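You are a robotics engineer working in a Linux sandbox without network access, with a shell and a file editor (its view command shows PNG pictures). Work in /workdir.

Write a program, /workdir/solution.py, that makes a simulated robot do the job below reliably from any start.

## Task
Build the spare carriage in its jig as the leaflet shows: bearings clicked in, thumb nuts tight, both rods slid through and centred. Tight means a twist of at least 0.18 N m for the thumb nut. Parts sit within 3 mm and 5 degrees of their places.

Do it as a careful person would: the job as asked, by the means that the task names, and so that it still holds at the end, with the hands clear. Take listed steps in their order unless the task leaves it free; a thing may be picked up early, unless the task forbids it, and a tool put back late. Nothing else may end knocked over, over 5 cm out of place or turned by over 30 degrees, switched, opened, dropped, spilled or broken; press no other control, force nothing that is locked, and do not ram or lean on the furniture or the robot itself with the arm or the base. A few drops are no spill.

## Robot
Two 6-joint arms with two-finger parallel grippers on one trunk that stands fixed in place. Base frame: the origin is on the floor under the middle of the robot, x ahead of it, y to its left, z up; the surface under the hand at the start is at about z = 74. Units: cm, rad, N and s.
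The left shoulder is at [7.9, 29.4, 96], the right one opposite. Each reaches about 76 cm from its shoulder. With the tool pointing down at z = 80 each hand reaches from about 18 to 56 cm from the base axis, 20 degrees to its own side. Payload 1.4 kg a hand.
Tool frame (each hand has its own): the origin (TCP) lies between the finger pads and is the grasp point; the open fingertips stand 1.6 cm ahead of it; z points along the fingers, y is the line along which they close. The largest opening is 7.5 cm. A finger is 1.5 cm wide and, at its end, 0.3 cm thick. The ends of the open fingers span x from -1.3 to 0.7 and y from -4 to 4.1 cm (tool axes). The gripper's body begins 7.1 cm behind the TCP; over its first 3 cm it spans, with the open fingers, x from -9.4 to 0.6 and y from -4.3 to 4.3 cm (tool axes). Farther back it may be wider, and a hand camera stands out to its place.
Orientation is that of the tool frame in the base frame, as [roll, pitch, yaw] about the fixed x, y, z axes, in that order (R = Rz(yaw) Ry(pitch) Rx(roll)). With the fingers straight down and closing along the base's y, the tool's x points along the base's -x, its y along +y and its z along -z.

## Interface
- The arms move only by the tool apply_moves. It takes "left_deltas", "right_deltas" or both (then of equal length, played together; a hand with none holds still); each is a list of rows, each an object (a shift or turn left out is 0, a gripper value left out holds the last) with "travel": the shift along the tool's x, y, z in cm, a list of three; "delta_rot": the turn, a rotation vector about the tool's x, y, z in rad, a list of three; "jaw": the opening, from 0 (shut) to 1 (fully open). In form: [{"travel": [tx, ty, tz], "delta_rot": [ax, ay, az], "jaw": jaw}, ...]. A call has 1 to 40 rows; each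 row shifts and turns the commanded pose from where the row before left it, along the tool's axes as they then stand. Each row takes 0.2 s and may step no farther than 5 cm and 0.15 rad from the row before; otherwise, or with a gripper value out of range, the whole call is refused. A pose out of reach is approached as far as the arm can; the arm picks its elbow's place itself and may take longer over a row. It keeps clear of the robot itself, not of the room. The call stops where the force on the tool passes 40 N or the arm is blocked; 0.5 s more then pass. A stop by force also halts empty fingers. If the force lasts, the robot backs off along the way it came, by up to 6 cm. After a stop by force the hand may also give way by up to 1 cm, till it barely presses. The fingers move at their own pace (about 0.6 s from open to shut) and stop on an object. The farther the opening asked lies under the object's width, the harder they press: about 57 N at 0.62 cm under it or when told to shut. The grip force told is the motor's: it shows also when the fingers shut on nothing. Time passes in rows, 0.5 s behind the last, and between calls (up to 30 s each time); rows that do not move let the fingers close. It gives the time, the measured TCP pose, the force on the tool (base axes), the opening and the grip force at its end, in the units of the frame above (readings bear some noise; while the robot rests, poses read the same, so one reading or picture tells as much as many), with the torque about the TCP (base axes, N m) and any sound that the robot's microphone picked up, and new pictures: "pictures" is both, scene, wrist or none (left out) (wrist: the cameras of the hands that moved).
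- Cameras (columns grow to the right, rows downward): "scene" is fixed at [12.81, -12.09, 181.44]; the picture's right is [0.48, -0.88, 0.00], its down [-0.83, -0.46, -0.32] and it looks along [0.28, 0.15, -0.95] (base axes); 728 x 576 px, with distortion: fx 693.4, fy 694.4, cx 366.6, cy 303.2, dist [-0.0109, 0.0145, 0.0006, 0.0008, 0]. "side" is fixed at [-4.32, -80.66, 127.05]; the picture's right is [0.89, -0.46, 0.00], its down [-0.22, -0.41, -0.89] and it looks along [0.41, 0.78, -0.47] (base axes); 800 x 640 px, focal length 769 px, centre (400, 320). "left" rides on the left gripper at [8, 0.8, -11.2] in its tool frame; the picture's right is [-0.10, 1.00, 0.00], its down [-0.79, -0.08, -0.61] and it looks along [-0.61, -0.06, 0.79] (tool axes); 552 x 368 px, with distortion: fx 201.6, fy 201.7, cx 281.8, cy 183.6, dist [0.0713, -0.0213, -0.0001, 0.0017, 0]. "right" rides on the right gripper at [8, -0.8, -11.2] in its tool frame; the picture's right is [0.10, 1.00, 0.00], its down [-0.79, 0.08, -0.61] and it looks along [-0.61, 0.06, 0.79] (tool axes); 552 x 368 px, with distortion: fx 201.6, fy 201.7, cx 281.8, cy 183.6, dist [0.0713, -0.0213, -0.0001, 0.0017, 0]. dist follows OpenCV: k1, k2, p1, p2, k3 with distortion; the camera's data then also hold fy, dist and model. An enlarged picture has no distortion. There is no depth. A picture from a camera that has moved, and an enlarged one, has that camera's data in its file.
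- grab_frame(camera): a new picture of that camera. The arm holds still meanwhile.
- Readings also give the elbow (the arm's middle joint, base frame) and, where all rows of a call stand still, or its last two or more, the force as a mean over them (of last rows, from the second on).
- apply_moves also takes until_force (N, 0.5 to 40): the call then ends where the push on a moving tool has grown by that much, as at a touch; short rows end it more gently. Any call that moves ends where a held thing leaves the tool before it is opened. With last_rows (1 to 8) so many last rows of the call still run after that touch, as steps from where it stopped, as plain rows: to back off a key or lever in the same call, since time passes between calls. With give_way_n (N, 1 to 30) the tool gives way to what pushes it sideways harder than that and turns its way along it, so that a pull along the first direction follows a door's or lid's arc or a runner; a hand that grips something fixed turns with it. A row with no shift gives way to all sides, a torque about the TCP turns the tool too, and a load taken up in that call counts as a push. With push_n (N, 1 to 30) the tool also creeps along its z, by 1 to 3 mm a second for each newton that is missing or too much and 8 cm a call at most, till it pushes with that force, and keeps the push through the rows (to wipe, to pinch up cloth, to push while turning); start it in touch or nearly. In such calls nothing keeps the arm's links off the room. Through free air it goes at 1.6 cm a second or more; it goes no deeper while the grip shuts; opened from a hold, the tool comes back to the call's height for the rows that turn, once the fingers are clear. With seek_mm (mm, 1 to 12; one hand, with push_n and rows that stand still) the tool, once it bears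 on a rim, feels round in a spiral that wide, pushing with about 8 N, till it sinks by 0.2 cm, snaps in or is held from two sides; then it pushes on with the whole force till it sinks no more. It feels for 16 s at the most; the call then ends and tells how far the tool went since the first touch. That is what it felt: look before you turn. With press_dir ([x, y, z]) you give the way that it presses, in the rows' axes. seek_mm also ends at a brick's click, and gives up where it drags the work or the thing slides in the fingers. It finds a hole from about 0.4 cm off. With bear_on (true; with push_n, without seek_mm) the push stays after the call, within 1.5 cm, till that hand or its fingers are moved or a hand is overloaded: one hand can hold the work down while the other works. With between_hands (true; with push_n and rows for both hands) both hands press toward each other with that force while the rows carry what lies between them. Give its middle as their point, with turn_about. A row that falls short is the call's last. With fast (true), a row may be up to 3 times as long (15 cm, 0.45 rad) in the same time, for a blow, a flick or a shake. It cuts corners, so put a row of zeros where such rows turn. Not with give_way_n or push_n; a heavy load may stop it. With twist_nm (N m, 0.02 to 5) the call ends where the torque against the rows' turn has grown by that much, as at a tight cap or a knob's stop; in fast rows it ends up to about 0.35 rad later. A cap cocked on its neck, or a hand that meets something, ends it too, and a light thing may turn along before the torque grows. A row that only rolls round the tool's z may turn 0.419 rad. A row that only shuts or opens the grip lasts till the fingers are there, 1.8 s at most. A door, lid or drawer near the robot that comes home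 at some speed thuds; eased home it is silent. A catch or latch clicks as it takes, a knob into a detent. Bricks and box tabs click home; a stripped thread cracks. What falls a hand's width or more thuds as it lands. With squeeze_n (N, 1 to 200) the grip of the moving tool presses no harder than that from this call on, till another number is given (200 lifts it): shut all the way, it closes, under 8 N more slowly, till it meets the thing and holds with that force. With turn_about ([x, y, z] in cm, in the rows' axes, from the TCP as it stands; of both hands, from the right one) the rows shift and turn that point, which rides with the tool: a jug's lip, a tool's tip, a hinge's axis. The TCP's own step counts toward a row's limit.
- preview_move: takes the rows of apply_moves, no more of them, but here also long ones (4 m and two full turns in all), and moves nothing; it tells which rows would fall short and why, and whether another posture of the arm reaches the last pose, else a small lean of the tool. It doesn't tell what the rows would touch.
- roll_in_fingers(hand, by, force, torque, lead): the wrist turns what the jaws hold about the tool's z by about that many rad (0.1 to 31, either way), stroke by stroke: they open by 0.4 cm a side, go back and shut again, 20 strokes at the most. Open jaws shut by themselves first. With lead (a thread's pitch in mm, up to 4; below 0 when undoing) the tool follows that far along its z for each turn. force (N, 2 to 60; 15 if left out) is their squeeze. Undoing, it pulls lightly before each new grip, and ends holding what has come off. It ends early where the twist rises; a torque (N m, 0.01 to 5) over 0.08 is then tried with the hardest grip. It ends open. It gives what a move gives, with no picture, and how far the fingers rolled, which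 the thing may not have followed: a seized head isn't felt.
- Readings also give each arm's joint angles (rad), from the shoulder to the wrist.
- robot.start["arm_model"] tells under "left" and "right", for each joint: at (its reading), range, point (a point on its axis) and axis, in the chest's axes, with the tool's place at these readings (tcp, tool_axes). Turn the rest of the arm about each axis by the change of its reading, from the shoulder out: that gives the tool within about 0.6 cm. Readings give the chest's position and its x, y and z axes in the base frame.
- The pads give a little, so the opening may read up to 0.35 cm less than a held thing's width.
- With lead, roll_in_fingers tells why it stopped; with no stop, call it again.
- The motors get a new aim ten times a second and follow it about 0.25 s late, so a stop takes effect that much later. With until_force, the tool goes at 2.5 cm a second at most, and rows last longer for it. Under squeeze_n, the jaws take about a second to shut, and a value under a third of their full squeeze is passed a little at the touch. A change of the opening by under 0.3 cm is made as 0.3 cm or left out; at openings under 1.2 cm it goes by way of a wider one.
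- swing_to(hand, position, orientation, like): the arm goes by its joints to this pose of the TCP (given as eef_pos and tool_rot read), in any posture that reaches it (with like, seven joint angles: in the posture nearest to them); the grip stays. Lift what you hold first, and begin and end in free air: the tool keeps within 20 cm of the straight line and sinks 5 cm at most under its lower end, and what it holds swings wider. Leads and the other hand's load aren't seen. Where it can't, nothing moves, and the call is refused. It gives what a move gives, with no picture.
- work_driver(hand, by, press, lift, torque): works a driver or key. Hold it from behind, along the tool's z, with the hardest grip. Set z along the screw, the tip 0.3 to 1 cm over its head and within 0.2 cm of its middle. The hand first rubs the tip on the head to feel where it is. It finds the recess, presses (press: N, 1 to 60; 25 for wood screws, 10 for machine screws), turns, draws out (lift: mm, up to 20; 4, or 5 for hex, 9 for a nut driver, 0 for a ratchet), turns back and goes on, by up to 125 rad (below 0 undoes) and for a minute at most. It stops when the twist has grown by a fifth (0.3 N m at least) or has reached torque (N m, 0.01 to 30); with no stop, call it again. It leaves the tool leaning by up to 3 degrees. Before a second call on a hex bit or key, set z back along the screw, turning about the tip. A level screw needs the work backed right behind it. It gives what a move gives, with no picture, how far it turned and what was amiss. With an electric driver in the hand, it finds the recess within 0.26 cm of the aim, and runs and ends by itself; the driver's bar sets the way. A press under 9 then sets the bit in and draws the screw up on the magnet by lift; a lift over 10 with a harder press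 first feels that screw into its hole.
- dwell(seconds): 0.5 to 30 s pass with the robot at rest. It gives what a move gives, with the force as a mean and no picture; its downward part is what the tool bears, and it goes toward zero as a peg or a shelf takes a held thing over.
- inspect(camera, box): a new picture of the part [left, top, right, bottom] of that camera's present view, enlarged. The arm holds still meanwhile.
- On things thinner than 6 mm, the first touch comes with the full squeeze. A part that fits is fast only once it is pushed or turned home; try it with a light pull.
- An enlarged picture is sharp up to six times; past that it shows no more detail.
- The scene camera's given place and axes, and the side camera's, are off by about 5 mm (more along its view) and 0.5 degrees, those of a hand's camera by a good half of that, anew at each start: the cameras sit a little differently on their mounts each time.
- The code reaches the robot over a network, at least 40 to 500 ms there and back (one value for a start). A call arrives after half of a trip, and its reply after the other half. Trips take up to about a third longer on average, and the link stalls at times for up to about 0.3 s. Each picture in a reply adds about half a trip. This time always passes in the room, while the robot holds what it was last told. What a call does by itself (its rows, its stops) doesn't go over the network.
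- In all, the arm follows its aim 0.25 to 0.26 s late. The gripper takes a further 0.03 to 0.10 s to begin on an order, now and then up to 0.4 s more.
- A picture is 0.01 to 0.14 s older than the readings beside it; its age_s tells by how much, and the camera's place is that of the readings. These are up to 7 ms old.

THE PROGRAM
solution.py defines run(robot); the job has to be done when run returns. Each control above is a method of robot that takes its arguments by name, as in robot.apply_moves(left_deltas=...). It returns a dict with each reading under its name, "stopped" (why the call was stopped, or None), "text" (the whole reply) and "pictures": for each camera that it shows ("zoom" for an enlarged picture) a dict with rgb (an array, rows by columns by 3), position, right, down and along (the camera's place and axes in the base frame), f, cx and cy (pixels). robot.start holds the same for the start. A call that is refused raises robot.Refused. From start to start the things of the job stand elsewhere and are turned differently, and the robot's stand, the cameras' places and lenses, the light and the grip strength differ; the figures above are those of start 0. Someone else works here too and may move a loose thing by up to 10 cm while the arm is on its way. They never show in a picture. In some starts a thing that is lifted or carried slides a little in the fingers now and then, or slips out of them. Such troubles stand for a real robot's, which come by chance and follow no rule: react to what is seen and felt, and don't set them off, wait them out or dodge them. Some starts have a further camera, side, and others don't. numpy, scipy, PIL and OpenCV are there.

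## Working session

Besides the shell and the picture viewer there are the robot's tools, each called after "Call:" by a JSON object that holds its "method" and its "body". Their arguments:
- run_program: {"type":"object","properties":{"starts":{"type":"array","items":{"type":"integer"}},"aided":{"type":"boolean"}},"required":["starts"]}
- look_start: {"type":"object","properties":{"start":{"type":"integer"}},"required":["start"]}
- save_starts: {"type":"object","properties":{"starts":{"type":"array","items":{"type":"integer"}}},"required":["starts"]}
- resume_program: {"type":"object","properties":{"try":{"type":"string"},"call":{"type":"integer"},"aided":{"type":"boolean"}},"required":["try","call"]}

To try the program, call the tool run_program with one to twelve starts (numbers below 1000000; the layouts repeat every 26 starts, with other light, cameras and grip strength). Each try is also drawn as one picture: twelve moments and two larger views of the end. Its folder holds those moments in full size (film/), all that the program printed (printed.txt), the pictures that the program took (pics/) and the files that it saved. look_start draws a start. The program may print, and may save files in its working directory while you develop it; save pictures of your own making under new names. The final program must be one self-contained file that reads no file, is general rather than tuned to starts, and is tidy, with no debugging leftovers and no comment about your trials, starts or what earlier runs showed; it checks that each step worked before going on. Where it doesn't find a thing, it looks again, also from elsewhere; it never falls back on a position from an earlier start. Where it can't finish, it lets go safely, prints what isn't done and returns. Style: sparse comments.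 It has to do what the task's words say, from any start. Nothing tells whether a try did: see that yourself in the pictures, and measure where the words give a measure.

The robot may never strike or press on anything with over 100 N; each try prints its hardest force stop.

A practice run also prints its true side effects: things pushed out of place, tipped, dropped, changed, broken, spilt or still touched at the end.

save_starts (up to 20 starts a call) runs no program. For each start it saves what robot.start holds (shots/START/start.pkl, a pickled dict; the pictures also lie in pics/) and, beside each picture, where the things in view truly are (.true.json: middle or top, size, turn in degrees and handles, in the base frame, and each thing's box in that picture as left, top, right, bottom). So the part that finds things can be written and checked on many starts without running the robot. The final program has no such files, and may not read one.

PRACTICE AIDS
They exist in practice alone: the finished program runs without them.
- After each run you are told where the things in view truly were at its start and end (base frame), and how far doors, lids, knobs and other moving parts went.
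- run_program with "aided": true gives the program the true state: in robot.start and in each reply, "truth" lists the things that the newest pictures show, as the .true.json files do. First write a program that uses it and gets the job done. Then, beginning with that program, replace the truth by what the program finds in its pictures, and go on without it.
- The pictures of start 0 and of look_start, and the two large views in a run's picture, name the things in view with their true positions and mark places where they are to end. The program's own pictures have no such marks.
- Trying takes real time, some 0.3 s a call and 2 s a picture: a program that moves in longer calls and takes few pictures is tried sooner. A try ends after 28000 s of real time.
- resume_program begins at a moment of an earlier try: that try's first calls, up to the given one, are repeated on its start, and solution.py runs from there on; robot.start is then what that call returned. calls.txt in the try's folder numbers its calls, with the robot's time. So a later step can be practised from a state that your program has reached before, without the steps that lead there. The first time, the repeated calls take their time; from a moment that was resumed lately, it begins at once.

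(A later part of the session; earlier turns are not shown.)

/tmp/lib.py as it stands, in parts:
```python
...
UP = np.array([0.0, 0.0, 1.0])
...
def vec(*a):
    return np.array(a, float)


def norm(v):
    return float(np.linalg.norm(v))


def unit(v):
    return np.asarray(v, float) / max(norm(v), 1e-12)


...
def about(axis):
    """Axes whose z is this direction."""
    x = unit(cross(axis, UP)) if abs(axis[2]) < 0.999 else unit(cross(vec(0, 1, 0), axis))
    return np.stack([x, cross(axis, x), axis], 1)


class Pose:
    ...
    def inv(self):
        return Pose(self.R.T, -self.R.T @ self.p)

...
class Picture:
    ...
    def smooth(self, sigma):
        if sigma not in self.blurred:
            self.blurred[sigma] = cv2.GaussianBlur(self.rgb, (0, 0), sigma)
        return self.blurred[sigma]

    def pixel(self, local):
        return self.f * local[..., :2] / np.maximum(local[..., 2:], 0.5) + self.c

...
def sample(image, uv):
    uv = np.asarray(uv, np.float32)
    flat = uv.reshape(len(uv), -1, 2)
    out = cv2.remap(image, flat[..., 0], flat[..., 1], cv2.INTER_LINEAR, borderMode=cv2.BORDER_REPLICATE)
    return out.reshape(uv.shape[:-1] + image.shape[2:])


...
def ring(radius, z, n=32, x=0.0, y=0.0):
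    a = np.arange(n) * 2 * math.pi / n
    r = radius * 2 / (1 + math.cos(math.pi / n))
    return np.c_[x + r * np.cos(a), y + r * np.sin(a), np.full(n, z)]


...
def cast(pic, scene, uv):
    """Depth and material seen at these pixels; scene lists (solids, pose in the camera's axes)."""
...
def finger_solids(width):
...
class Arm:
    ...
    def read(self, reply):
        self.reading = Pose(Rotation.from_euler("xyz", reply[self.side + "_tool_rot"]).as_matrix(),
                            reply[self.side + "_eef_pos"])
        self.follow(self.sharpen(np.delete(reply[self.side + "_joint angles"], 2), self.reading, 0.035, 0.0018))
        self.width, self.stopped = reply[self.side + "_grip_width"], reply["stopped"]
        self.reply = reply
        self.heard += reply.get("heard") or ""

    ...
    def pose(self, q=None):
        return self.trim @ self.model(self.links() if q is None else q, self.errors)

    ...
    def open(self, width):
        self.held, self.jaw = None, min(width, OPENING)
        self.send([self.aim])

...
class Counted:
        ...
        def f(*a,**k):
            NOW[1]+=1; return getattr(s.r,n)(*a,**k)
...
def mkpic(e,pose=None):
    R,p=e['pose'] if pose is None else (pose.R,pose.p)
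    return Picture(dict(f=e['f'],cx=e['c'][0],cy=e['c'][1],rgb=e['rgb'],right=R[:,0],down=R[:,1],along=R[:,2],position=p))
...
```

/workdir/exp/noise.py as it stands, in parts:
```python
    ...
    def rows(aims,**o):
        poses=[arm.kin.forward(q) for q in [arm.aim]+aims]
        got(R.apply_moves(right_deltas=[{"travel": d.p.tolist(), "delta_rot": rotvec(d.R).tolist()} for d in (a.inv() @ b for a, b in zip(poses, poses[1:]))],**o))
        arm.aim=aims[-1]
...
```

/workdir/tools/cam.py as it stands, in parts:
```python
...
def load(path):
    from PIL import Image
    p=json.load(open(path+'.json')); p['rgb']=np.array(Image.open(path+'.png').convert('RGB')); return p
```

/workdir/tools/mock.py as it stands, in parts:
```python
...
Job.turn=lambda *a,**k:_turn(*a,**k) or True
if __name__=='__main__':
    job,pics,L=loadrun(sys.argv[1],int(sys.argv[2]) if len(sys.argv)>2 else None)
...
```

```bash
cd /workdir; cat /tmp/tips.py; cat tools/load.py | head -40; python - <<'P'
import pickle
D=pickle.load(open('/tmp/rods.pkl','rb'))
for d in D: print(d[0],d[1],d[2],len(d[3]))
P
```

```text
exec(open('/tmp/lib.py').read())
import glob,re
from PIL import Image
DATA=[]
for d in sorted(glob.glob('/workdir/runs/021_*')):
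    L=pickle.load(open(d+'/log.pkl','rb'))['pics']; log=open(d+'/log.txt').read().split('\n')
    ent=[(float(l.split()[0]),l) for l in log if ' entering ' in l]
    rods=[];cur=[]
    for i,e in enumerate(L):
        if e['held']=='rod' : cur.append((i,e))
        elif cur: rods.append(cur);cur=[]
    if cur: rods.append(cur)
    for r in rods:
        cl=[(i,e) for i,e in r if any(f['tag']=='reg' for f in e['fits']) and any(f['tag']=='held' for f in e['fits'])]
        if cl:
            es=[(t,l) for t,l in ent if r[0][1]['t']<t<r[-1][1]['t']+30]
            DATA.append((d[-4:],r,cl,es))
pickle.dump(DATA,open('/tmp/rods.pkl','wb'))
rows=[]
for name,r,cl,es in DATA:
    ims=[]
    for i,e in (cl[0],cl[-1]):
        pic=mkpic(e); f=[f for f in e['fits'] if f['tag']=='held'][0]; P=Pose(*f['pose'])
        c=pic.pixel(P(10*UP)); im=cv2.warpAffine(e['rgb'],np.float32([[1.6,0,65-1.6*c[0]],[0,1.6,120-1.6*c[1]]]),(130,200))
        for u in pic.pixel(P(ring(0.36,10,10))): cv2.circle(im,(int(65+1.6*(u[0]-c[0])),int(120+1.6*(u[1]-c[1]))),1,(255,0,0),-1)
        cv2.putText(im,name+':'+str(i),(2,14),0,0.45,(255,255,0),1); ims.append(im)
    rows.append(np.hstack(ims)); print(name,cl[0][0],cl[-1][0],len(es),es[-1][1][12:] if es else '')
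while len(rows)%5: rows.append(rows[0]*0)
Image.fromarray(np.vstack([np.hstack(rows[i:i+5]) for i in range(0,len(rows),5)])).save('/tmp/o.png')
def mkpic(e,pose=None):
    R,p=e['pose'] if pose is None else (pose.R,pose.p)
    return Picture(dict(f=e['f'],cx=e['c'][0],cy=e['c'][1],rgb=e['rgb'],right=R[:,0],down=R[:,1],along=R[:,2],position=p))
def load10(n):
    L=pickle.load(open(f'/workdir/runs/010_start{n}/log.pkl','rb')); jig=Pose(*L[-1]['jig']); out=[]
    for side in('left','right'):
        a=Arm.__new__(Arm); a.kin=Kinematics(side,vec(6,30 if side=='left' else -30,96)); a.side=side
        a.errors=[e for e in L if e['tag']=='cal' and e['side']==side][-1]['errors']
        for e in L:
            if e.get('side')==side and 'rgb' in e:
                pic=mkpic(e,a.model(e['q'],a.errors)@Pose(*e['eye'])); pic.tint=vec(-.16,-.2); pic.tag=e['tag']; pic.side=side; pic.hand=(finger_solids(e['width']),Pose(*e['eye']).inv()); out.append(pic)
    return jig,out
def loadrun(name,call=None):
    import glob
    d=glob.glob('/workdir/runs/'+name+'*')[0]
    L=pickle.load(open(d+'/log.pkl','rb')); pics=[]
    for i,e in enumerate(L['pics']):
        pic=mkpic(e); pic.tint=e['tint']; pic.links=e['links']; pic.side=e['side']; pic.eye=Pose(*e['eye']); pic.hand=(finger_solids(e['width']),pic.eye.inv()); pic.e=e; pic.n=i; pics.append(pic)
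    PICS[:]=[dict(fits=[]) for _ in pics]
    S=pickle.load(open(d+'/states.pkl','rb'))
    job,extra=restore(None,S[call or min(S)])
    return job,pics,L
3120 [(48, {'t': 217.8, 'side': 'right', 'rgb': array([[[100, 116,  85],
        [102, 118,  88],
        [100, 115,  85],
        ...,
        [117, 135, 100],
        [117, 134, 100],
        [118, 135, 100]],

       [[101, 117,  87],
        [102, 117,  87],
        [103, 117,  88],
        ...,
        [116, 133,  98],
        [116, 133,  98],
        [117, 134,  99]],

       [[103, 119,  88],
        [102, 118,  88],
        [102, 116,  87],
        ...,
        [116, 134,  99],
        [116, 134,  98],
        [116, 134,  99]],

       ...,

       [[ 36,  29,  16],
        [ 41,  35,  21],
        [ 42,  35,  22],
        ...,
        [191, 182, 156],
        [190, 179, 155],
        [188, 176, 152]],

       [[ 40,  33,  20],
        [ 41,  34,  20],
        [ 42,  34,  22],
        ...,
        [174, 167, 140],
        [191, 181, 156],
        [187, 176, 151]],

       [[ 44,  36,  23],
        [ 43,  35,  22],
        [ 42,  36,  22],
        ...,
        [140, 136, 109],
        [180, 172, 147],
        [181, 170, 146]]], shape=(372, 552, 3), dtype=uint8), 'f': 427.4, 'c': array([232.8, 318.7]), 'pose': (array([[ 0.9375872 ,  0.14492879,  0.31611058],
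       [ 0.34451648, -0.26343691, -0.90106015],
       [-0.04731436,  0.95372776, -0.29692543]]), array([ 34.37044386, -17.94631117,  85.86557204])), 'links': array([0.19487104, 0.39291791, 2.09188886, 0.5934024 , 2.19826061,
       1.46799304]), 'tint': array([-0.12592459, -0.28386045], dtype=float32), 'width': 0.67, 'eye': (array([[ 9.50319585e-02, -7.87486161e-01, -6.08961799e-01],
       [ 9.95473823e-01,  7.46290778e-02,  5.88418865e-02],
       [-8.90913826e-04, -6.11797390e-01,  7.91014007e-01]]), array([  8.0424904 ,  -1.04566087, -11.40241999])), 'hold': (array([[ 3.43768182e-17, -5.74199202e-01, -8.18715626e-01],
       [ 1.00000000e+00,  1.97177386e-17,  2.81598491e-17],
       [-2.61421460e-20, -8.18715626e-01,  5.74199202e-01]]), array([-1.62954134, -0.        ,  1.99801016])), 'held': 'rod', 'fits': [{'tag': 'held', 'pose': (array([[ 0.99510721, -0.05121681, -0.08448947],
       [ 0.0758699 ,  0.94389794,  0.32140384],
       [ 0.06328816, -0.32624149,  0.94316547]]), array([ 0.07140154, -0.35935359, 16.61855564])), 'support': 0.8648648648648649, 'count': 111, 'uv': [(array([[308.93828661, 115.27805419],
       [307.9849321 , 119.15386871],
       [263.39753582, 105.61022917],
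       [264.52673253, 101.79496962],
       [267.15089703,  98.83510382],
       [269.94193866,  96.01019379],
       [308.76519265, 110.77512974],
       [304.13920641, 131.13894552],
       [300.09126651, 143.44260249],
       [296.33162161, 154.86999082],
       [292.83053212, 165.5115036 ],
       [289.5622129 , 175.44551436],
       [286.50419719, 184.74031055],
       [283.63681937, 193.45566552],
       [280.94279165, 201.64412527],
       [278.4068552 , 209.35206881],
       [276.01549098, 216.62058704],
       [273.75667868, 223.48621561],
       [271.61969457, 229.98154906],
       [269.59494133, 236.13575833],
       [267.67380393, 241.97502872],
       [265.84852705, 247.52293238],
       [264.11211051, 252.8007463 ],
       [262.45821948, 257.82772506],
       [260.88110733, 262.62133549],
       [257.93678249, 271.57056983],
       [256.56045997, 275.75388298],
       [255.24260245, 279.75949256],
       [253.9795621 , 283.59848614],
       [242.90798488, 317.25039096],
       [242.10250477, 319.69863655],
       [241.32339842, 322.06671947],
       [240.56939136, 324.35851342],
       [239.83928995, 326.5776465 ],
       [239.13197503, 328.72752033],
       [238.44639626, 330.81132748],
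       [237.78156684, 332.83206724],
       [237.13655884, 334.79256008],
       [236.51049883, 336.69546075],
       [235.90256397, 338.5432703 ],
       [235.31197837, 340.33834701],
       [234.73800981, 342.08291646],
       [234.1799667 , 343.77908073],
       [233.6371953 , 345.42882684],
       [233.10907717, 347.03403453],
       [232.59502683, 348.59648339],
       [232.09448956, 350.11785945],
       [231.60693944, 351.59976125],
       [231.13187749, 353.04370544],
       [230.66882997, 354.45113195],
       [230.21734679, 355.82340879],
       [229.77700007, 357.16183649],
       [229.3473828 , 358.4676522 ],
       [228.92810755, 359.7420335 ],
       [228.51880531, 360.98610195],
       [228.11912444, 362.20092639],
       [227.72872963, 363.38752599],
       [227.34730097, 364.5468731 ],
       [260.54491866, 119.05669398],
       [258.10691067, 131.80537317],
       [255.8425234 , 143.64616571],
       [253.73384815, 154.67271869],
       [251.76535735, 164.96622793],
       [249.92352154, 174.59744075],
       [248.19649803, 183.62828431],
       [246.57387591, 192.11319858],
       [245.0464661 , 200.10023464],
       [243.60612713, 207.63196524],
       [242.24562006, 214.74624386],
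       [240.95848675, 221.47684102],
       [239.73894735, 227.85398032],
       [238.58181355, 233.90479218],
       [237.48241476, 239.65369968],
       [236.43653515, 245.12274807],
       [235.44035957, 250.33188725],
       [234.49042708, 255.29921492],
       [233.58359077, 260.04118672],
       [232.71698294, 264.57279828],
       [231.88798479, 268.90774365],
       [231.0942    , 273.05855352],
       [230.3334316 , 277.03671618],
       [309.02695798, 114.91756521],
       [308.07431471, 118.79048825],
       [263.41772549, 105.54201355],
       [264.5467618 , 101.72729595],
       [267.20051205,  98.78425178],
       [307.40733784, 105.85810991],
       [308.48688833, 109.66669584],
       [305.56427321, 108.38347301],
       [304.59369492, 112.24648046],
       [302.51895937, 115.5193026 ],
       [299.66726277, 118.24510297],
       [296.00250602, 119.81801896],
       [292.1653412 , 120.68441248],
       [288.17457417, 120.8965664 ],
       [284.27603186, 120.19697931],
       [280.4133038 , 119.16621062],
       [276.99963532, 117.11318473],
       [273.75227171, 114.825972  ],
       [271.35983803, 111.61885072],
       [269.70838204, 108.08031902],
       [268.86909012, 104.18445809],
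       [269.98411961, 100.34868834],
       [278.67704231,  92.89908321],
       [282.52024386,  92.06551127],
       [286.50991379,  91.88861141],
       [290.40131403,  92.62852427],
       [294.26358485,  93.65874092],
       [297.64994172,  95.76613873],
       [300.81389568,  98.14226217],
       [301.47840981,  98.59109149]]), array([False, False,  True, False, False, False,  True,  True,  True,
        True,  True,  True,  True,  True,  True,  True,  True,  True,
        True,  True,  True,  True,  True,  True,  True,  True,  True,
       False, False,  True,  True,  True,  True,  True,  True,  True,
        True,  True,  True,  True,  True,  True,  True,  True,  True,
        True,  True,  True,  True,  True,  True,  True,  True,  True,
        True,  True,  True, False,  True,  True,  True,  True,  True,
        True,  True,  True,  True,  True,  True,  True, False,  True,
        True,  True,  True,  True,  True,  True,  True,  True,  True,
       False, False,  True, False, False, False, False,  True,  True,
        True,  True,  True,  True,  True,  True,  True,  True,  True,
        True,  True,  True,  True,  True,  True,  True,  True,  True,
        True,  True,  True]))]}]}), (49, {'t': 228.9, 'side': 'right', 'rgb': array([[[126, 143, 107],
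        [131, 148, 112],
        [129, 147, 110],
        ...,
        [139, 157, 121],
        [139, 156, 120],
        [140, 156, 121]],

       [[129, 147, 111],
        [129, 147, 111],
        [130, 148, 112],
        ...,
        [140, 157, 122],
        [140, 157, 122],
        [140, 157, 122]],

       [[129, 148, 112],
        [130, 148, 112],
        [131, 150, 112],
        ...,
        [140, 157, 122],
        [141, 159, 123],
        [140, 158, 122]],

       ...,

       [[173, 183, 137],
        [172, 183, 136],
        [171, 182, 136],
        ...,
        [141, 115,  70],
        [140, 113,  68],
        [141, 115,  70]],

       [[176, 184, 138],
        [175, 183, 137],
        [174, 184, 138],
        ...,
        [141, 115,  70],
        [142, 115,  69],
        [142, 115,  69]],

       [[178, 185, 139],
        [175, 184, 138],
        [174, 184, 136],
        ...,
        [142, 115,  69],
        [141, 113,  68],
        [140, 112,  67]]], shape=(372, 552, 3), dtype=uint8), 'f': 845.2, 'c': array([199.7, 240.4]), 'pose': (array([[-0.99558956, -0.07274393, -0.05924304],
       [-0.07982057,  0.32499409,  0.94234151],
       [-0.04929599,  0.94291419, -0.32936718]]), array([ 53.17076522, -44.12211009,  88.14122   ])), 'links': array([-0.11357425,  0.93065455,  1.07696323,  1.23376813,  1.02047378,
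       -1.71186735]), 'tint': array([-0.12592459, -0.28386045], dtype=float32), 'width': 0.67, 'eye': (array([[ 9.50319585e-02, -7.87486161e-01, -6.08961799e-01],
       [ 9.95473823e-01,  7.46290778e-02,  5.88418865e-02],
       [-8.90913826e-04, -6.11797390e-01,  7.91014007e-01]]), array([  8.0424904 ,  -1.04566087, -11.40241999])), 'hold': (array([[-3.71958195e-03, -5.49505197e-01, -8.35482019e-01],
       [ 9.99989278e-01,  2.60570206e-04, -4.62335115e-03],
       [ 2.75825721e-03, -8.35490258e-01,  5.49498336e-01]]), array([-1.78780374, -0.02353357,  1.96287828])), 'held': 'rod', 'fits': [{'tag': 'sight', 'pose': (array([[-0.99555028, -0.08148806, -0.04732152],
       [-0.07097328,  0.31807718,  0.94540452],
       [-0.06198729,  0.9445563 , -0.32244531]]), array([ 3.237588  , -0.25988536, 35.86177037])), 'support': 0.7664670658682635, 'count': 501, 'uv': [(array([[520.67470625, 113.86251734],
       [516.80844923, 113.54330145],
       [512.93993585, 113.22389927],
       ...,
       [289.26868028, 204.91878243],
       [289.2135612 , 208.8244997 ],
       [289.15826558, 212.74272729]], shape=(501, 2)), array([False, False, False, False, False, False, False, False, False,
       False, False, False, False, False, False, False, False, False,
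       False, False, False, False, False, False, False, False, False,
       False, False, False, False, False, False, False, False, False,
       False, False, False, False, False, False, False, False, False,
       False,  True, False, False, False, False, False, False, False,
       False, False, False, False, False, False, False, False, False,
       False, False, False, False, False, False, False,  True, False,
        True,  True, False, False, False, False, False, False, False,
       False, False, False, False, False, False, False, False, False,
       False,  True,  True,  True,  True,  True,  True,  True,  True,
        True,  True,  True,  True,  True,  True,  True,  True,  True,
        True,  True,  True,  True,  True,  True,  True,  True,  True,
        True,  True,  True,  True,  True,  True,  True,  True,  True,
        True,  True,  True,  True,  True,  True,  True,  True,  True,
        True,  True,  True,  True,  True,  True,  True,  True,  True,
        True,  True,  True,  True,  True,  True,  True,  True,  True,
        True,  True,  True,  True,  True,  True,  True,  True,  True,
        True,  True,  True,  True,  True,  True,  True,  True,  True,
        True,  True,  True, False, False, False, False, False, False,
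       False, False, False, False, False,  True, False, False, False,
       False, False, False, False, False, False, False, False,  True,
        True,  True,  True,  True,  True,  True,  True,  True,  True,
        True,  True,  True,  True,  True,  True,  True,  True,  True,
        True,  True,  True,  True,  True,  True,  True,  True,  True,
        True,  True,  True,  True,  True,  True,  True,  True,  True,
        True,  True,  True,  True,  True,  True,  True,  True,  True,
        True,  True,  True,  True,  True,  True,  True,  True,  True,
        True,  True,  True,  True,  True,  True,  True,  True,  True,
        True,  True,  True,  True,  True,  True,  True,  True, False,
        True,  True,  True,  True,  True,  True,  True,  True,  True,
        True,  True,  True,  True,  True,  True,  True,  True,  True,
        True,  True,  True,  True,  True,  True,  True,  True,  True,
        True,  True,  True,  True,  True,  True,  True,  True,  True,
< truncated lines 328-99631 >
...60871764],
       [ 0.99523567,  0.07474007,  0.06260892],
       [-0.00380157, -0.61191714,  0.79091274]]), array([  8.30341152,  -0.75129733, -11.81389124])), 'hold': (array([[ 0.00621588, -0.57247493, -0.81989866],
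       [ 0.99981101,  0.01866125, -0.00544993],
       [ 0.01842028, -0.81970983,  0.57248273]]), array([-1.69173662,  0.03622913,  2.11180793])), 'held': 'rod', 'fits': [{'tag': 'held', 'pose': (array([[ 0.9957462 , -0.02823503, -0.08770569],
       [ 0.05308257,  0.95383828,  0.29559224],
       [ 0.07531099, -0.29899049,  0.95127963]]), array([-0.24254251, -0.59908194, 17.17118093])), 'support': 0.8046511627906977, 'count': 215, 'uv': [(array([[306.48980966, 189.97012639],
       [304.11374969, 193.18336233],
       [301.4418083 , 196.07640291],
       [298.00951779, 198.12708996],
       [294.32125406, 199.46663053],
       [290.36586626, 200.05757848],
       [346.40817767,  55.41240483],
       [345.65903243,  57.94239799],
       [344.9193582 ,  60.44040589],
       [344.18897652,  62.90703128],
       [343.46771335,  65.34286185],
       [342.755399  ,  67.74847072],
       [342.05186795,  70.12441687],
       [341.35695874,  72.47124557],
       [340.67051384,  74.78948883],
       [339.99237954,  77.07966576],
       [339.32240582,  79.34228297],
       [338.66044627,  81.57783497],
       [338.00635794,  83.78680449],
       [337.36000126,  85.96966287],
       [336.72123996,  88.12687036],
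       [336.08994094,  90.25887645],
       [335.46597418,  92.36612019],
       [334.84921269,  94.44903051],
       [334.23953238,  96.50802646],
       [333.63681199,  98.54351756],
       [333.04093302, 100.55590399],
       [332.45177965, 102.54557693],
       [331.86923864, 104.51291876],
       [331.29319929, 106.45830334],
       [330.72355337, 108.38209622],
       [330.16019503, 110.28465489],
       [329.60302072, 112.16632897],
       [329.05192919, 114.02746047],
       [328.50682136, 115.86838397],
       [327.96760031, 117.68942681],
       [327.43417118, 119.49090931],
       [326.90644116, 121.27314493],
       [326.3843194 , 123.0364405 ],
       [325.86771698, 124.78109632],
       [325.35654683, 126.50740642],
       [324.85072371, 128.21565863],
       [324.35016418, 129.90613483],
       [323.85478649, 131.57911104],
       [323.36451059, 133.23485762],
       [322.87925808, 134.87363935],
       [322.39895214, 136.49571565],
       [321.92351752, 138.10134066],
       [321.45288049, 139.69076339],
       [320.98696879, 141.26422785],
       [320.52571161, 142.82197319],
       [320.06903955, 144.36423379],
       [319.61688458, 145.89123939],
       [319.16918002, 147.40321522],
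       [318.72586046, 148.90038209],
       [318.28686182, 150.38295651],
       [317.85212121, 151.85115079],
       [317.421577  , 153.30517313],
       [316.99516871, 154.74522774],
       [316.57283703, 156.17151494],
       [316.15452378, 157.58423121],
       [315.74017187, 158.98356932],
       [315.32972531, 160.36971841],
       [314.92312914, 161.74286407],
       [314.52032943, 163.10318842],
       [314.12127325, 164.4508702 ],
       [313.72590867, 165.78608485],
       [313.33418468, 167.10900455],
       [312.94605124, 168.41979836],
       [312.56145921, 169.71863223],
       [312.18036033, 171.00566911],
       [311.80270724, 172.281069  ],
       [311.4284534 , 173.544989  ],
       [311.05755312, 174.79758343],
       [310.68996155, 176.03900383],
       [310.32563458, 177.26939905],
       [309.96452894, 178.48891533],
       [309.60660207, 179.6976963 ],
       [309.2518122 , 180.89588311],
       [308.90011827, 182.08361442],
       [308.55147991, 183.26102649],
       [308.2058575 , 184.42825322],
       [307.86321205, 185.58542621],
       [307.52350527, 186.73267479],
       [307.18669953, 187.8701261 ],
       [306.85275781, 188.9979051 ],
       [306.95322665, 188.40134094],
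       [305.09387053, 191.85790777],
       [302.71509547, 195.07481543],
       [299.42515579, 197.28129019],
       [295.95091018, 199.22315455],
       [291.99694428, 199.81389006],
       [288.05946783, 199.98776888]]), array([False,  True,  True,  True,  True,  True,  True,  True,  True,
        True,  True,  True,  True,  True,  True,  True,  True,  True,
        True,  True,  True,  True,  True,  True,  True,  True,  True,
        True,  True,  True,  True,  True,  True,  True,  True,  True,
        True,  True,  True,  True,  True,  True,  True,  True,  True,
        True,  True,  True,  True,  True,  True, False,  True,  True,
        True,  True,  True,  True,  True,  True,  True,  True,  True,
        True,  True,  True,  True,  True,  True,  True,  True,  True,
        True,  True,  True,  True,  True,  True, False, False,  True,
       False, False, False, False, False, False,  True,  True,  True,
        True,  True,  True]))]}, {'tag': 'reg', 'pose': (array([[-0.99584201, -0.08152361, -0.0406522 ],
       [-0.06323246,  0.29735389,  0.95267115],
       [-0.0655771 ,  0.95128049, -0.30127243]]), array([-5.88587049,  2.77365639, 31.96554965])), 'support': 0.7929984779299848, 'count': 657, 'uv': [(array([[344.45738592, 113.97148021],
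       [340.6538507 , 112.72113432],
       [336.69140931, 112.1793848 ],
       [332.72044999, 111.6364707 ],
       [ 29.14233862, 218.03600374],
       [ 33.18134165, 218.2575695 ],
       [ 37.2186051 , 218.47903983],
       [ 41.25413008, 218.7004148 ],
       [311.81979744, 232.68013823],
       [315.52648055, 231.43362509],
       [316.48087114, 228.72795886],
       [330.0374801 , 190.2954144 ],
       [331.37770759, 186.49591316],
       [332.75691476, 182.58590577],
       [334.17682727, 178.56050009],
       [335.63927414, 174.41451089],
       [337.14619565, 170.14243754],
       [338.69965191, 165.73843969],
       [340.30183225, 161.19631064],
       [343.10340554, 135.82000327],
       [339.25860466, 134.72341981],
       [335.29204756, 134.20495157],
       [331.31695804, 133.68536806],
       [327.42557897, 133.45010144],
       [154.57182486, 123.02234639],
       [150.60568757, 122.78308107],
       [146.63786087, 122.54371384],
       [142.66834368, 122.30424462],
       [138.69713492, 122.06467336],
       [134.72423352, 121.82499998],
       [130.74963838, 121.58522443],
       [126.77334843, 121.34534663],
       [122.79536257, 121.10536653],
       [118.81567974, 120.86528405],
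       [114.83429883, 120.62509913],
       [110.85121876, 120.3848117 ],
       [106.86643845, 120.14442171],
       [102.87995681, 119.90392908],
       [ 98.89177274, 119.66333375],
       [ 94.90188516, 119.42263564],
       [ 90.91029296, 119.18183471],
       [ 86.91699507, 118.94093087],
       [ 82.92199039, 118.69992407],
       [ 78.92527782, 118.45881424],
       [ 74.92685626, 118.21760131],
       [ 70.92672463, 117.97628521],
       [ 66.92488182, 117.73486589],
       [ 62.92132673, 117.49334327],
       [ 58.91605827, 117.25171728],
       [ 54.90907534, 117.00998787],
       [ 50.90037683, 116.76815496],
       [ 46.88996164, 116.52621849],
       [ 42.87782868, 116.28417839],
       [ 38.86397683, 116.0420346 ],
       [ 34.84840499, 115.79978704],
       [ 30.83111205, 115.55743566],
       [ 26.81209692, 115.31498038],
       [ 22.79135847, 115.07242113],
       [ 18.76889561, 114.82975786],
       [ 14.74470722, 114.58699049],
       [ 10.71879219, 114.34411896],
       [  6.69114941, 114.1011432 ],
       [  2.66177777, 113.85806315],
       [ 28.02162228, 210.17203273],
       [ 25.56918557, 207.28815065],
       [ 23.05837371, 204.33562378],
       [ 20.48707735, 201.31197166],
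       [ 17.85308427, 198.21459289],
       [ 15.15407305, 195.04075765],
       [ 12.38760621, 191.78759964],
       [  8.827813  , 190.45790533],
       [  4.84964806, 190.23406872],
       [ 23.71750129, 221.47358937],
       [ 27.69654588, 221.69107365],
       [ 29.14123122, 214.81932924],
       [ 74.46426647, 188.35978987],
       [ 70.46719358, 188.21504189],
       [ 66.4687565 , 188.21060313],
       [ 21.32380202, 221.74512874],
       [ 20.84413657, 225.70231902],
       [ 20.36351771, 229.66737478],
       [ 19.8819426 , 233.64031948],
       [  4.64906363, 226.69559122],
       [  4.15079984, 230.67400964],
       [  3.65154161, 234.66036832],
       [ 74.840709  , 163.50176126],
       [ 71.2182485 , 161.89782005],
       [ 67.33763611, 160.91570743],
       [ 63.40859302, 160.16752491],
       [ 59.43560033, 159.70979692],
       [ 55.45464321, 159.25115135],
       [ 51.45233834, 159.26359691],
       [ 47.45509194, 159.27769662],
       [ 43.50980755, 159.85867885],
       [ 40.07646051, 161.29790436],
       [ 40.43519212, 175.52047101],
       [ 44.16331111, 176.88813693],
       [ 67.94891858, 179.25797572],
       [ 71.87789644, 178.58001203],
       [ 75.06838908, 176.69567366],
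       [ 76.21581377, 168.12273145],
       [ 75.78273465, 172.09933556],
       [ 75.3487787 , 176.08399097],
       [ 39.01578905, 166.14503155],
       [ 38.54532822, 170.11761717],
       [ 38.07391534, 174.09824186],
       [ 66.58295499, 180.10729842],
       [ 66.14638317, 184.03973359],
       [ 45.97149184, 177.96901145],
       [ 45.51462768, 181.89709579],
       [ 45.0568521 , 185.83301641],
       [ 44.59816238, 189.7767968 ],
       [ 44.13855577, 193.72846051],
       [ 43.67802953, 197.68803121],
       [ 43.21658088, 201.65553266],
       [ 42.75420705, 205.6309887 ],
       [ 42.29090526, 209.61442328],
       [ 41.82667272, 213.60586045],
       [ 41.36150661, 217.60532434],
       [ 40.89540411, 221.61283919],
       [ 40.4283624 , 225.62842934],
       [ 39.96037864, 229.65211921],
       [ 40.54452878, 233.360829  ],
       [ 42.00461687, 237.0854136 ],
       [310.54927332, 224.56237782],
       [311.82625361, 220.58017911],
       [312.6360966 , 217.88782015],
       [310.04577468, 226.35502593],
       [309.85227235, 230.32684534],
       [309.65838442, 234.30657935],
       [309.46410976, 238.29425163],
       [309.26944719, 242.28988597],
       [309.07439555, 246.29350624],
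       [308.87895369, 250.3051364 ],
       [308.68312042, 254.32480051],
       [328.59208391, 145.45193085],
       [324.61589858, 145.21463043],
       [320.63799926, 144.97722772],
       [327.5335815 , 171.59766822],
       [328.78815736, 167.68533657],
       [330.07781026, 163.66361895],
       [331.40403215, 159.52786278],
       [332.20163009, 147.22050724],
       [332.0258321 , 151.21230117],
       [331.8496749 , 155.21225147],
       [315.18452729, 215.99986541],
       [319.18058541, 216.22291168],
       [323.17491436, 216.44586144],
       [324.53932156, 212.79095431],
       [325.92051321, 208.98374728],
       [327.76849272, 172.35150004],
       [327.59035763, 176.32020992],
       [327.41186298, 180.29693052],
       [327.23300769, 184.28168613],
       [327.05379065, 188.27450112],
       [108.4486671 , 134.63559313],
       [104.63890796, 133.46562987],
       [100.7230088 , 132.67462229],
       [ 96.75025777, 132.18478811],
       [ 92.75538188, 132.06474408],
       [ 88.76076617, 132.12670063],
       [ 84.85403906, 132.97056744],
       [110.65485375, 136.99650114],
       [110.26774552, 140.83124934],
       [109.87987549, 144.67354418],
       [109.49124138, 148.52340797],
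       [109.10184096, 152.38086311],
       [108.71167193, 156.24593205],
       [108.32073203, 160.11863737],
       [107.92901897, 163.99900173],
       [107.53653046, 167.88704785],
       [107.14326419, 171.78279859],
       [106.74921784, 175.68627686],
       [106.35438909, 179.59750567],
       [ 83.23839445, 136.44868643],
       [ 82.82438171, 140.28246756],
       [ 82.40955429, 144.1237926 ],
       [ 81.9939098 , 147.97268383],
       [ 81.57744581, 151.82916363],
       [ 81.16015991, 155.69325447],
       [ 80.74204964, 159.56497889],
       [ 80.32311258, 163.44435954],
       [ 79.90334625, 167.33141916],
       [ 79.48274821, 171.22618056],
       [ 79.06131597, 175.12866665],
       [ 78.63904705, 179.03890045],
       [ 78.21593896, 182.95690505],
       [ 77.79198919, 186.88270364],
       [  4.61097838, 224.2006907 ],
       [291.42680863, 241.14390796],
       [292.00179339, 245.10634233],
       [291.21571106, 248.99117279],
       [290.22486573, 252.87120231],
       [310.62109085, 178.65227351],
       [312.119245  , 182.34479261],
       [313.11059814, 186.22153598],
       [313.54050958, 190.1825181 ],
       [313.65725375, 194.1762695 ],
       [313.06744829, 198.13273633],
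       [304.88971631, 225.25470368],
       [302.81424024, 228.67423639],
       [300.41358517, 231.8519636 ],
       [297.69986153, 234.79499933],
       [287.4069316 , 240.86323676],
       [283.52402941, 241.82271264],
       [304.64409516, 198.34542177],
       [303.65315467, 202.22782818],
       [301.40517555, 205.49488059],
       [298.98866249, 208.68665183],
       [296.13829867, 211.39020548],
       [292.68380887, 213.40756278],
       [289.22423629, 215.42788833],
       [285.2987858 , 216.08560175],
       [302.34659516, 204.27430984],
       [299.93191339, 207.46368417],
       [297.48820348, 210.63107968],
       [294.03572023, 212.64728665],
       [290.57815863, 214.66645931],
       [286.84975332, 215.90187831]]), array([ True,  True,  True,  True,  True,  True,  True,  True,  True,
        True,  True,  True,  True,  True,  True,  True,  True,  True,
        True,  True,  True,  True,  True,  True,  True,  True,  True,
        True,  True,  True,  True,  True,  True,  True,  True,  True,
        True,  True,  True,  True,  True,  True,  True,  True,  True,
        True,  True,  True,  True,  True,  True,  True,  True,  True,
        True,  True,  True,  True,  True,  True,  True,  True,  True,
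        True,  True,  True,  True,  True,  True,  True,  True,  True,
        True,  True,  True,  True,  True,  True,  True,  True,  True,
        True,  True,  True,  True,  True,  True,  True,  True,  True,
        True,  True,  True,  True, False,  True,  True,  True,  True,
        True,  True,  True,  True,  True,  True,  True,  True,  True,
        True, False, False, False, False,  True,  True,  True,  True,
        True,  True,  True,  True,  True,  True,  True,  True,  True,
        True,  True,  True,  True,  True,  True,  True,  True,  True,
        True,  True,  True,  True,  True,  True,  True,  True,  True,
        True,  True,  True,  True,  True,  True,  True,  True,  True,
        True,  True,  True,  True,  True,  True,  True,  True, False,
        True,  True, False,  True, False, False, False, False, False,
       False,  True,  True,  True,  True,  True,  True, False, False,
       False, False,  True,  True,  True, False, False,  True, False,
        True, False, False, False,  True,  True,  True,  True,  True,
        True, False, False, False, False, False, False, False, False,
       False, False, False,  True,  True,  True, False, False, False,
        True,  True,  True]))]}]})] 1
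```

View /tmp/o.png

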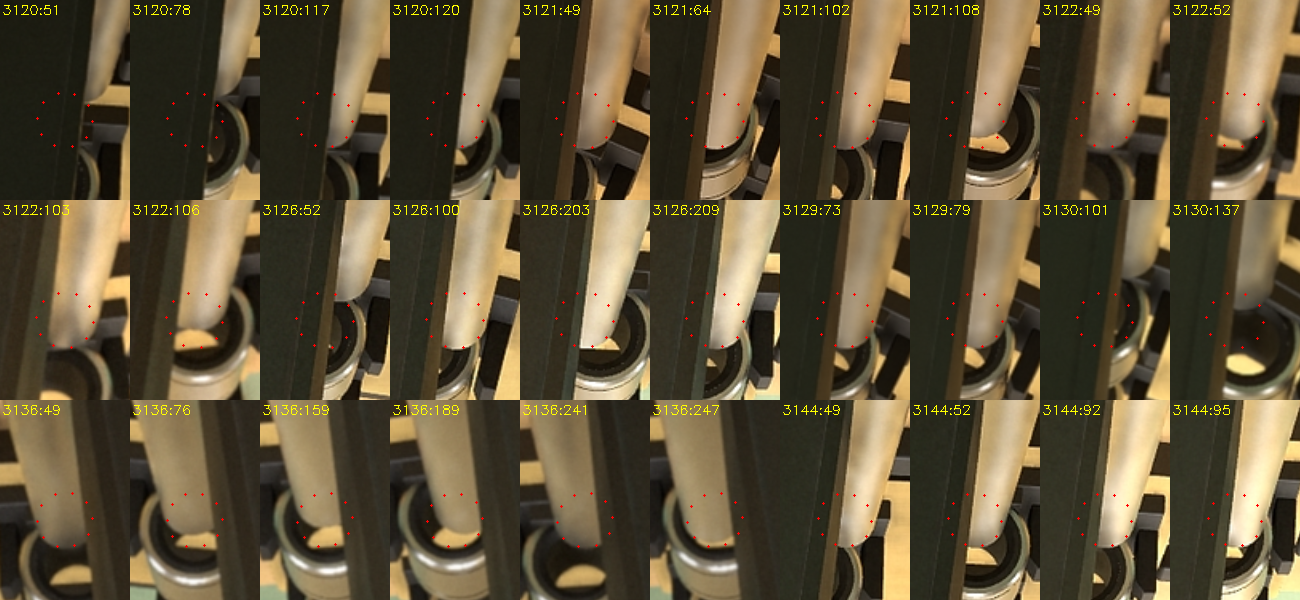

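```bash
cd /workdir; cat > /tmp/tip2.py <<'P'
exec(open('/tmp/lib.py').read())
from PIL import Image
def rod_tip(pic, pose):
    """The shift across the view that takes the held rod's far end to where it is seen, or None."""
    eye, tip = pose.inv().p, pose(9.9 * UP)
    facing = math.atan2(eye[1], eye[0]) + np.linspace(-1.1, 1.1, 15)
    rim = pose(np.c_[0.4 * np.cos(facing), 0.4 * np.sin(facing), 0 * facing + 9.9])
    shifts, way = np.arange(-1.1, 0.9, 0.02), unit(pose.R[:, 2] - unit(tip) * (unit(tip) @ pose.R[:, 2]))
    uv = pic.pixel(rim[:, None] + shifts[:, None] * way)
    side = pic.f / tip[2] * 0.06 * unit(np.diff(pic.pixel(rim[[0, -1]]), axis=0)[0])
    clear = np.all([np.isinf(cast(pic, [pic.hand], (uv + d).reshape(-1, 2))[0]) for d in (side, -side)], 0).reshape(uv.shape[:2])
    colours = sample(pic.smooth(1.0), uv)
    change = np.linalg.norm(colours[:, 4:] - colours[:, :-4], axis=2)
    clear = clear[:, 4:] & clear[:, :-4]
    strength = np.sum(np.minimum(change, 80) * clear, 0) / np.maximum(clear.sum(0), 1)
    peaks = np.flatnonzero((strength == ndimage.maximum_filter1d(strength, 9)) & (strength > max(15, 0.4 * strength.max())))
    return (shifts[2 + peaks[0]], strength[peaks[0]], clear[:, peaks[0]].sum(), way) if len(peaks) else None
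if __name__=='__main__':
  D=pickle.load(open('/tmp/rods.pkl','rb')); rows=[]
  for name,r,cl,es in D:
    hold0=Pose(*r[0][1]['hold']); out=[]; ims=[]
    for i,e in r:
        fs=[f for f in e['fits'] if f['tag']=='held']
        if not fs: continue
        pic=mkpic(e); eye=Pose(*e['eye']); pic.hand=(finger_solids(e['width']),eye.inv())
        h=eye@Pose(*fs[0]['pose'])
        # kinematic in-plane pose, lateral from the fit, slide from the fit
        t=h(10*UP); t0=hold0(10*UP); b=h(-10*UP); b0=hold0(-10*UP); ax=hold0.R[:,2]
        t0=t0+vec(0,t[1]-t0[1],0)+ax*((b-b0)@ax); b0=b0+vec(0,b[1]-b0[1],0)+ax*((b-b0)@ax)
        P=eye.inv()@Pose(about(unit(t0-b0)),(t0+b0)/2)
        res=rod_tip(pic,P); tag='c' if any(f['tag']=='reg' for f in e['fits']) else 'w'
        out.append('%d%s:%s'%(i,tag,'%.2f(%d,%d)'%res[:3] if res else '-'))
        if len(ims)<5:
            k=70/(pic.f/26); c=pic.pixel(P(10*UP)); im=cv2.warpAffine(e['rgb'],np.float32([[k,0,55-k*c[0]],[0,k,75-k*c[1]]]),(110,150))
            if res:
              for u in pic.pixel(P(ring(0.4,9.9,12))+res[0]*res[3]): cv2.circle(im,(int(55+k*(u[0]-c[0])),int(75+k*(u[1]-c[1]))),1,(255,0,0),-1)
            cv2.putText(im,name+':'+str(i),(2,12),0,0.4,(255,255,0),1); ims.append(im)
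    print(name,' '.join(out[:11])); rows.append(np.hstack(ims+[ims[0]*0]*(5-len(ims))))
  while len(rows)%2: rows.append(rows[0]*0)
  Image.fromarray(np.vstack([np.hstack(rows[i:i+2]) for i in range(0,len(rows),2)])).save('/tmp/o.png')
P
python /tmp/tip2.py 2>&1 | cut -c1-230 | tail -20
```

```text
3120 48w:- 50w:- 51c:- 53w:- 54c:- 56w:- 57c:- 59w:- 60c:- 62w:- 63c:-
3120 114w:- 116w:- 117c:0.06(80,3) 119w:-0.32(21,4) 120c:0.04(80,3) 122w:0.04(46,3)
3121 46w:- 48w:-0.04(18,6) 49c:0.02(75,6) 51w:-0.04(37,6) 52c:0.04(66,5) 54w:0.28(62,5) 55c:0.06(79,5) 57w:0.02(66,5) 58c:0.08(80,5) 60w:-0.04(31,5) 61c:0.06(77,6)
3121 99w:- 101w:- 102c:0.12(76,6) 104w:0.10(53,6) 105c:0.14(51,5) 107w:0.26(73,5) 108c:0.14(64,5) 110w:0.36(70,5)
3122 46w:- 48w:0.48(20,6) 49c:0.06(72,9) 51w:0.04(39,9) 52c:0.04(74,9) 54w:0.12(57,9)
3122 100w:- 102w:- 103c:0.18(71,9) 105w:0.14(39,9) 106c:0.16(73,9) 108w:0.40(64,8)
3126 49w:0.78(15,3) 51w:- 52c:-0.04(80,3) 54w:-0.06(66,3) 55c:0.00(80,2) 57w:-0.08(58,3) 58c:-0.38(33,2) 60w:-0.04(54,1) 61c:0.42(35,1) 63w:0.10(19,2) 64c:0.22(19,1)
3126 200w:-0.20(19,6) 202w:- 203c:-0.08(80,6) 205w:-0.04(73,6) 206c:-0.12(74,6) 208w:-0.08(65,6) 209c:-0.14(80,6) 211w:-0.14(67,6)
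3129 70w:-0.08(24,7) 72w:-0.10(21,7) 73c:-0.02(77,7) 75w:-0.06(47,7) 76c:0.02(56,7) 78w:0.02(44,7) 79c:-0.04(74,7) 81w:-0.08(35,7)
3130 98w:0.12(26,3) 100w:-0.14(26,3) 101c:0.02(80,1) 103w:-0.04(37,1) 104c:- 106w:-0.12(21,1) 107c:-0.36(20,2) 109w:- 110c:0.06(17,1) 112w:- 113c:0.40(59,1)
3136 46w:- 48w:- 49c:0.20(66,8) 51w:0.18(33,8) 52c:0.20(72,8) 54w:0.14(26,8) 55c:0.20(70,8) 57w:0.40(60,7) 58c:0.20(68,8) 60w:0.14(25,8) 61c:0.28(73,7)
3136 156w:0.16(43,7) 158w:- 159c:0.16(73,8) 161w:0.16(28,8) 162c:0.18(54,7) 164w:0.12(31,7) 165c:0.10(54,9) 167w:0.10(28,9) 168c:0.20(46,8) 170w:0.16(26,8) 171c:0.40(68,8)
3136 238w:- 240w:- 241c:0.32(67,8) 243w:0.30(36,8) 244c:0.26(73,8) 246w:0.22(31,8) 247c:0.48(80,8) 249w:0.42(35,8)
3144 46w:0.22(29,6) 48w:0.28(18,4) 49c:-0.04(80,6) 51w:-0.04(78,6) 52c:-0.02(76,6) 54w:-0.08(41,6)
3144 89w:0.10(18,6) 91w:-0.06(17,6) 92c:-0.06(80,6) 94w:-0.04(65,6) 95c:-0.08(80,6) 97w:-0.10(68,6)
```

View /tmp/o.png

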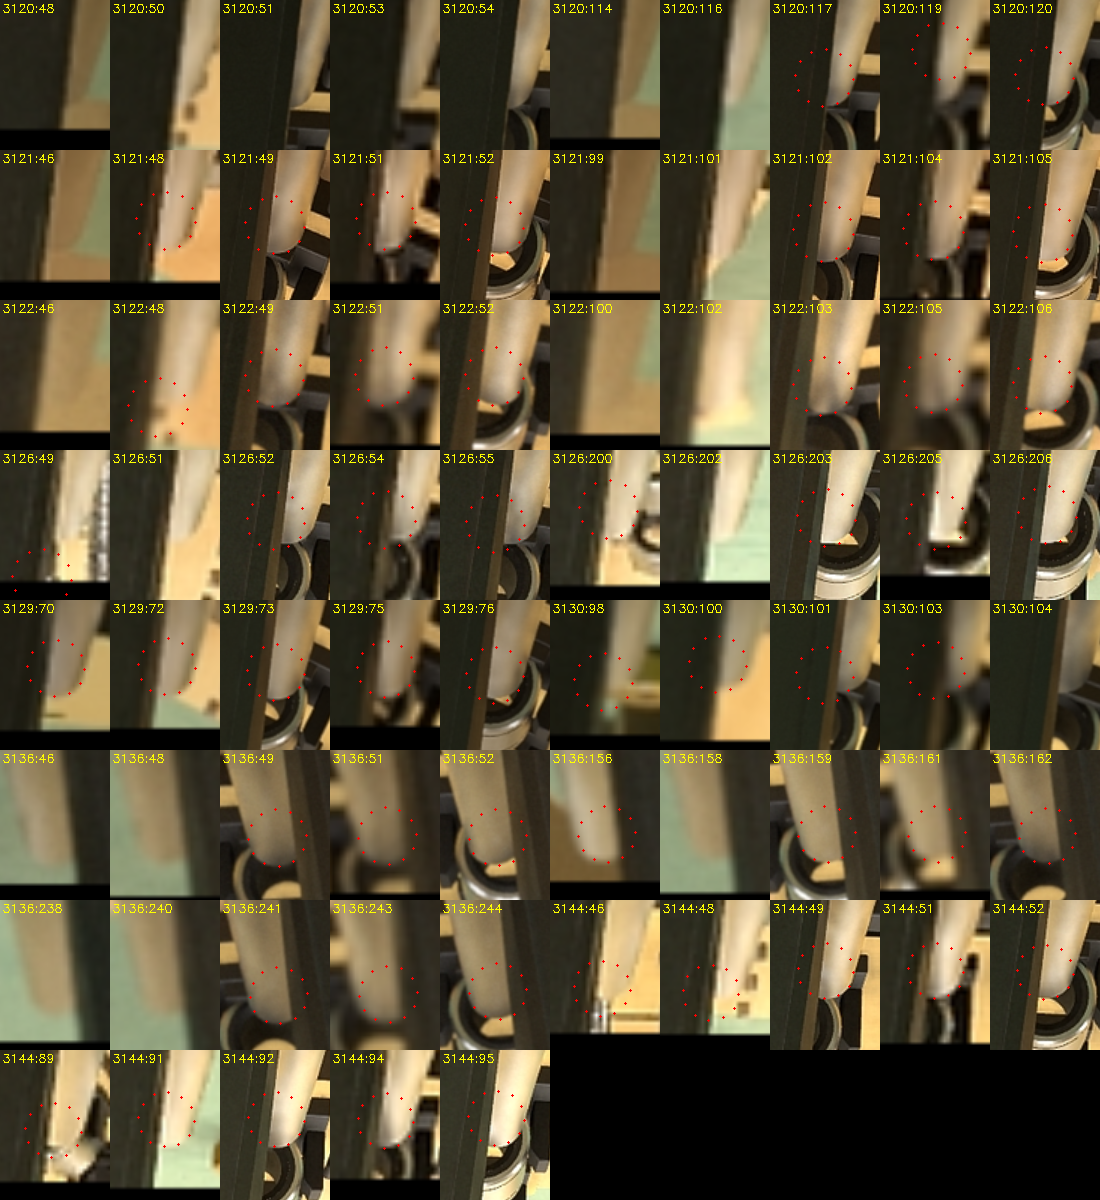

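```bash
cd /workdir; for r in 3125 3136 3130 3126; do echo == $r; grep -B3 -A1 "SETBACK" runs/021_start$r/log.txt | grep -v "^--" | cut -c1-200 | head -34; done
```

```text
== 3125
   506 c245 travel right [53.41 -2.92 85.34] rise 0 least 3.02
   515 c247 sight right doubt 0.12 sup 0.90 501 [-1.    0.4   0.11 -0.13  0.09  0.24]
   518 c248    text right stopped in row 4 (right hand): the force on the tool passed its limit at 40 N (the readings are from after the stop); the commanded pose is now the measured one
   518 c249 SETBACK stopped in row 4 (right hand): the force on the tool passed its limit at 40 N (the readings are from after the stop); the commanded pose is now the measured one
   524 c253    text right stopped in row 3 (right hand): the force on the tool passed its limit at 40 N (the readings are from after the stop); the commanded pose is now the measured one
   524 c254 SETBACK stopped in row 3 (right hand): the force on the tool passed its limit at 40 N (the readings are from after the stop); the commanded pose is now the measured one
   532 c258    text right stopped in row 3 (right hand): the force on the tool passed its limit at 40 N (the readings are from after the stop); the commanded pose is now the measured one
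   532 c259 SETBACK stopped in row 3 (right hand): the force on the tool passed its limit at 40 N (the readings are from after the stop); the commanded pose is now the measured one
   539 c263    text right stopped in row 3 (right hand): the force on the tool passed its limit at 40 N (the readings are from after the stop); the commanded pose is now the measured one
   539 c264 SETBACK stopped in row 3 (right hand): the force on the tool passed its limit at 40 N (the readings are from after the stop); the commanded pose is now the measured one
   547 c268 CHECKPOINT let go call 268
== 3136
   795 c601 refit rod [0.74 0.74 0.45 0.38 0.37 0.37] 134 own 0.72 134 [-0.02  0.09 -0.05  0.24 -0.37  0.03]
   801 c606 at grip [ 0.08 -0.01 -0.29]
   802 c607    text left stopped in row 1 (left hand): the force on the tool passed its limit at 40 N (the readings are from after the stop); the commanded pose is now the measured one
   802 c608 SETBACK stopped in row 1 (left hand): the force on the tool passed its limit at 40 N (the readings are from after the stop); the commanded pose is now the measured one
   808 c612 plan rod [39.36 45.84 74.4 ] [0.86 0.51 0.  ] left margin 1.00 merit 2.28 z [ 0.49  0.29 -0.82] y [-0.51  0.86  0.  ]
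   813 c618 refit rod [0.8  0.81] 160 own 0.79 160 [ 0.07 -0.05  0.08  0.31 -0.49  0.15]
   819 c623 at grip [ 0.11  0.08 -0.54]
   820 c624    text left stopped in row 1 (left hand): the force on the tool passed its limit at 40 N (the readings are from after the stop); the commanded pose is now the measured one
   820 c625 SETBACK stopped in row 1 (left hand): the force on the tool passed its limit at 40 N (the readings are from after the stop); the commanded pose is now the measured one
   826 c629 plan rod [40.43 46.86 74.4 ] [0.86 0.51 0.  ] left margin 1.00 merit 2.28 z [ 0.49  0.29 -0.82] y [-0.51  0.86  0.  ]
   830 c635 refit rod [0.82] 147 own 0.83 150 [-0.09 -0.13  0.29  0.1  -0.17  0.03]
   838 c642 at grip [ 0.32  0.06 -0.49]
   839 c643    text left stopped in row 1 (left hand): the force on the tool passed its limit at 40 N (the readings are from after the stop); the commanded pose is now the measured one
   839 c644 SETBACK stopped in row 1 (left hand): the force on the tool passed its limit at 40 N (the readings are from after the stop); the commanded pose is now the measured one
   845 c648 plan rod [40.98 47.48 74.4 ] [0.86 0.52 0.  ] left margin 1.00 merit 2.28 z [ 0.49  0.3  -0.82] y [-0.52  0.86  0.  ]
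   850 c654 refit rod [0.78 0.8  0.35 0.47 0.39 0.44] 127 own 0.78 130 [-0.16 -0.18  0.37 -0.13  0.2  -0.11]
   855 c658 at grip [ 0.17  0.03 -0.38]
   856 c659    text left stopped in row 1 (left hand): the force on the tool passed its limit at 40 N (the readings are from after the stop); the commanded pose is now the measured one
   856 c660 SETBACK stopped in row 1 (left hand): the force on the tool passed its limit at 40 N (the readings are from after the stop); the commanded pose is now the measured one
   862 c664 plan rod [41.64 47.84 74.4 ] [0.85 0.52 0.  ] left margin 1.00 merit 2.28 z [ 0.49  0.3  -0.82] y [-0.52  0.85  0.  ]
   866 c670 refit rod [0.8] 153 own 0.80 159 [-0.17 -0.24  0.17  0.11 -0.17 -0.07]
   873 c676 at grip [ 0.21  0.08 -0.39]
   874 c677    text left stopped in row 1 (left hand): the force on the tool passed its limit at 40 N (the readings are from after the stop); the commanded pose is now the measured one
   874 c678 SETBACK stopped in row 1 (left hand): the force on the tool passed its limit at 40 N (the readings are from after the stop); the commanded pose is now the measured one
   880 c682 travel left [ 30.  35. 100.] rise 0 least 2.43
== 3130
   605 c474 register 0.44 54 [ 0.   -0.03 -0.07] [ 0.04 -0.02  0.01]
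   605 c474 line up [-0.56  0.17  0.3 ] [-0.3  -0.   -0.51]
   607 c475    text right stopped in row 2 (right hand): the force on the tool passed its limit at 40 N (the readings are from after the stop); the commanded pose is now the measured one
   607 c476 SETBACK stopped in row 2 (right hand): the force on the tool passed its limit at 40 N (the readings are from after the stop); the commanded pose is now the measured one
   614 c481   rear -0.24 22.87
== 3126
   311 c214 lined [ 0.07 -0.12  0.16]
   314 c215 entering (0.3, 0) [-0.01  1.03  0.27]
   317 c217    text right stopped in row 5 (right hand): the arm was blocked; the commanded pose is now the measured one
   317 c218 SETBACK stopped in row 5 (right hand): the arm was blocked; the commanded pose is now the measured one
   324 c223   rear -0.36 36.78
```

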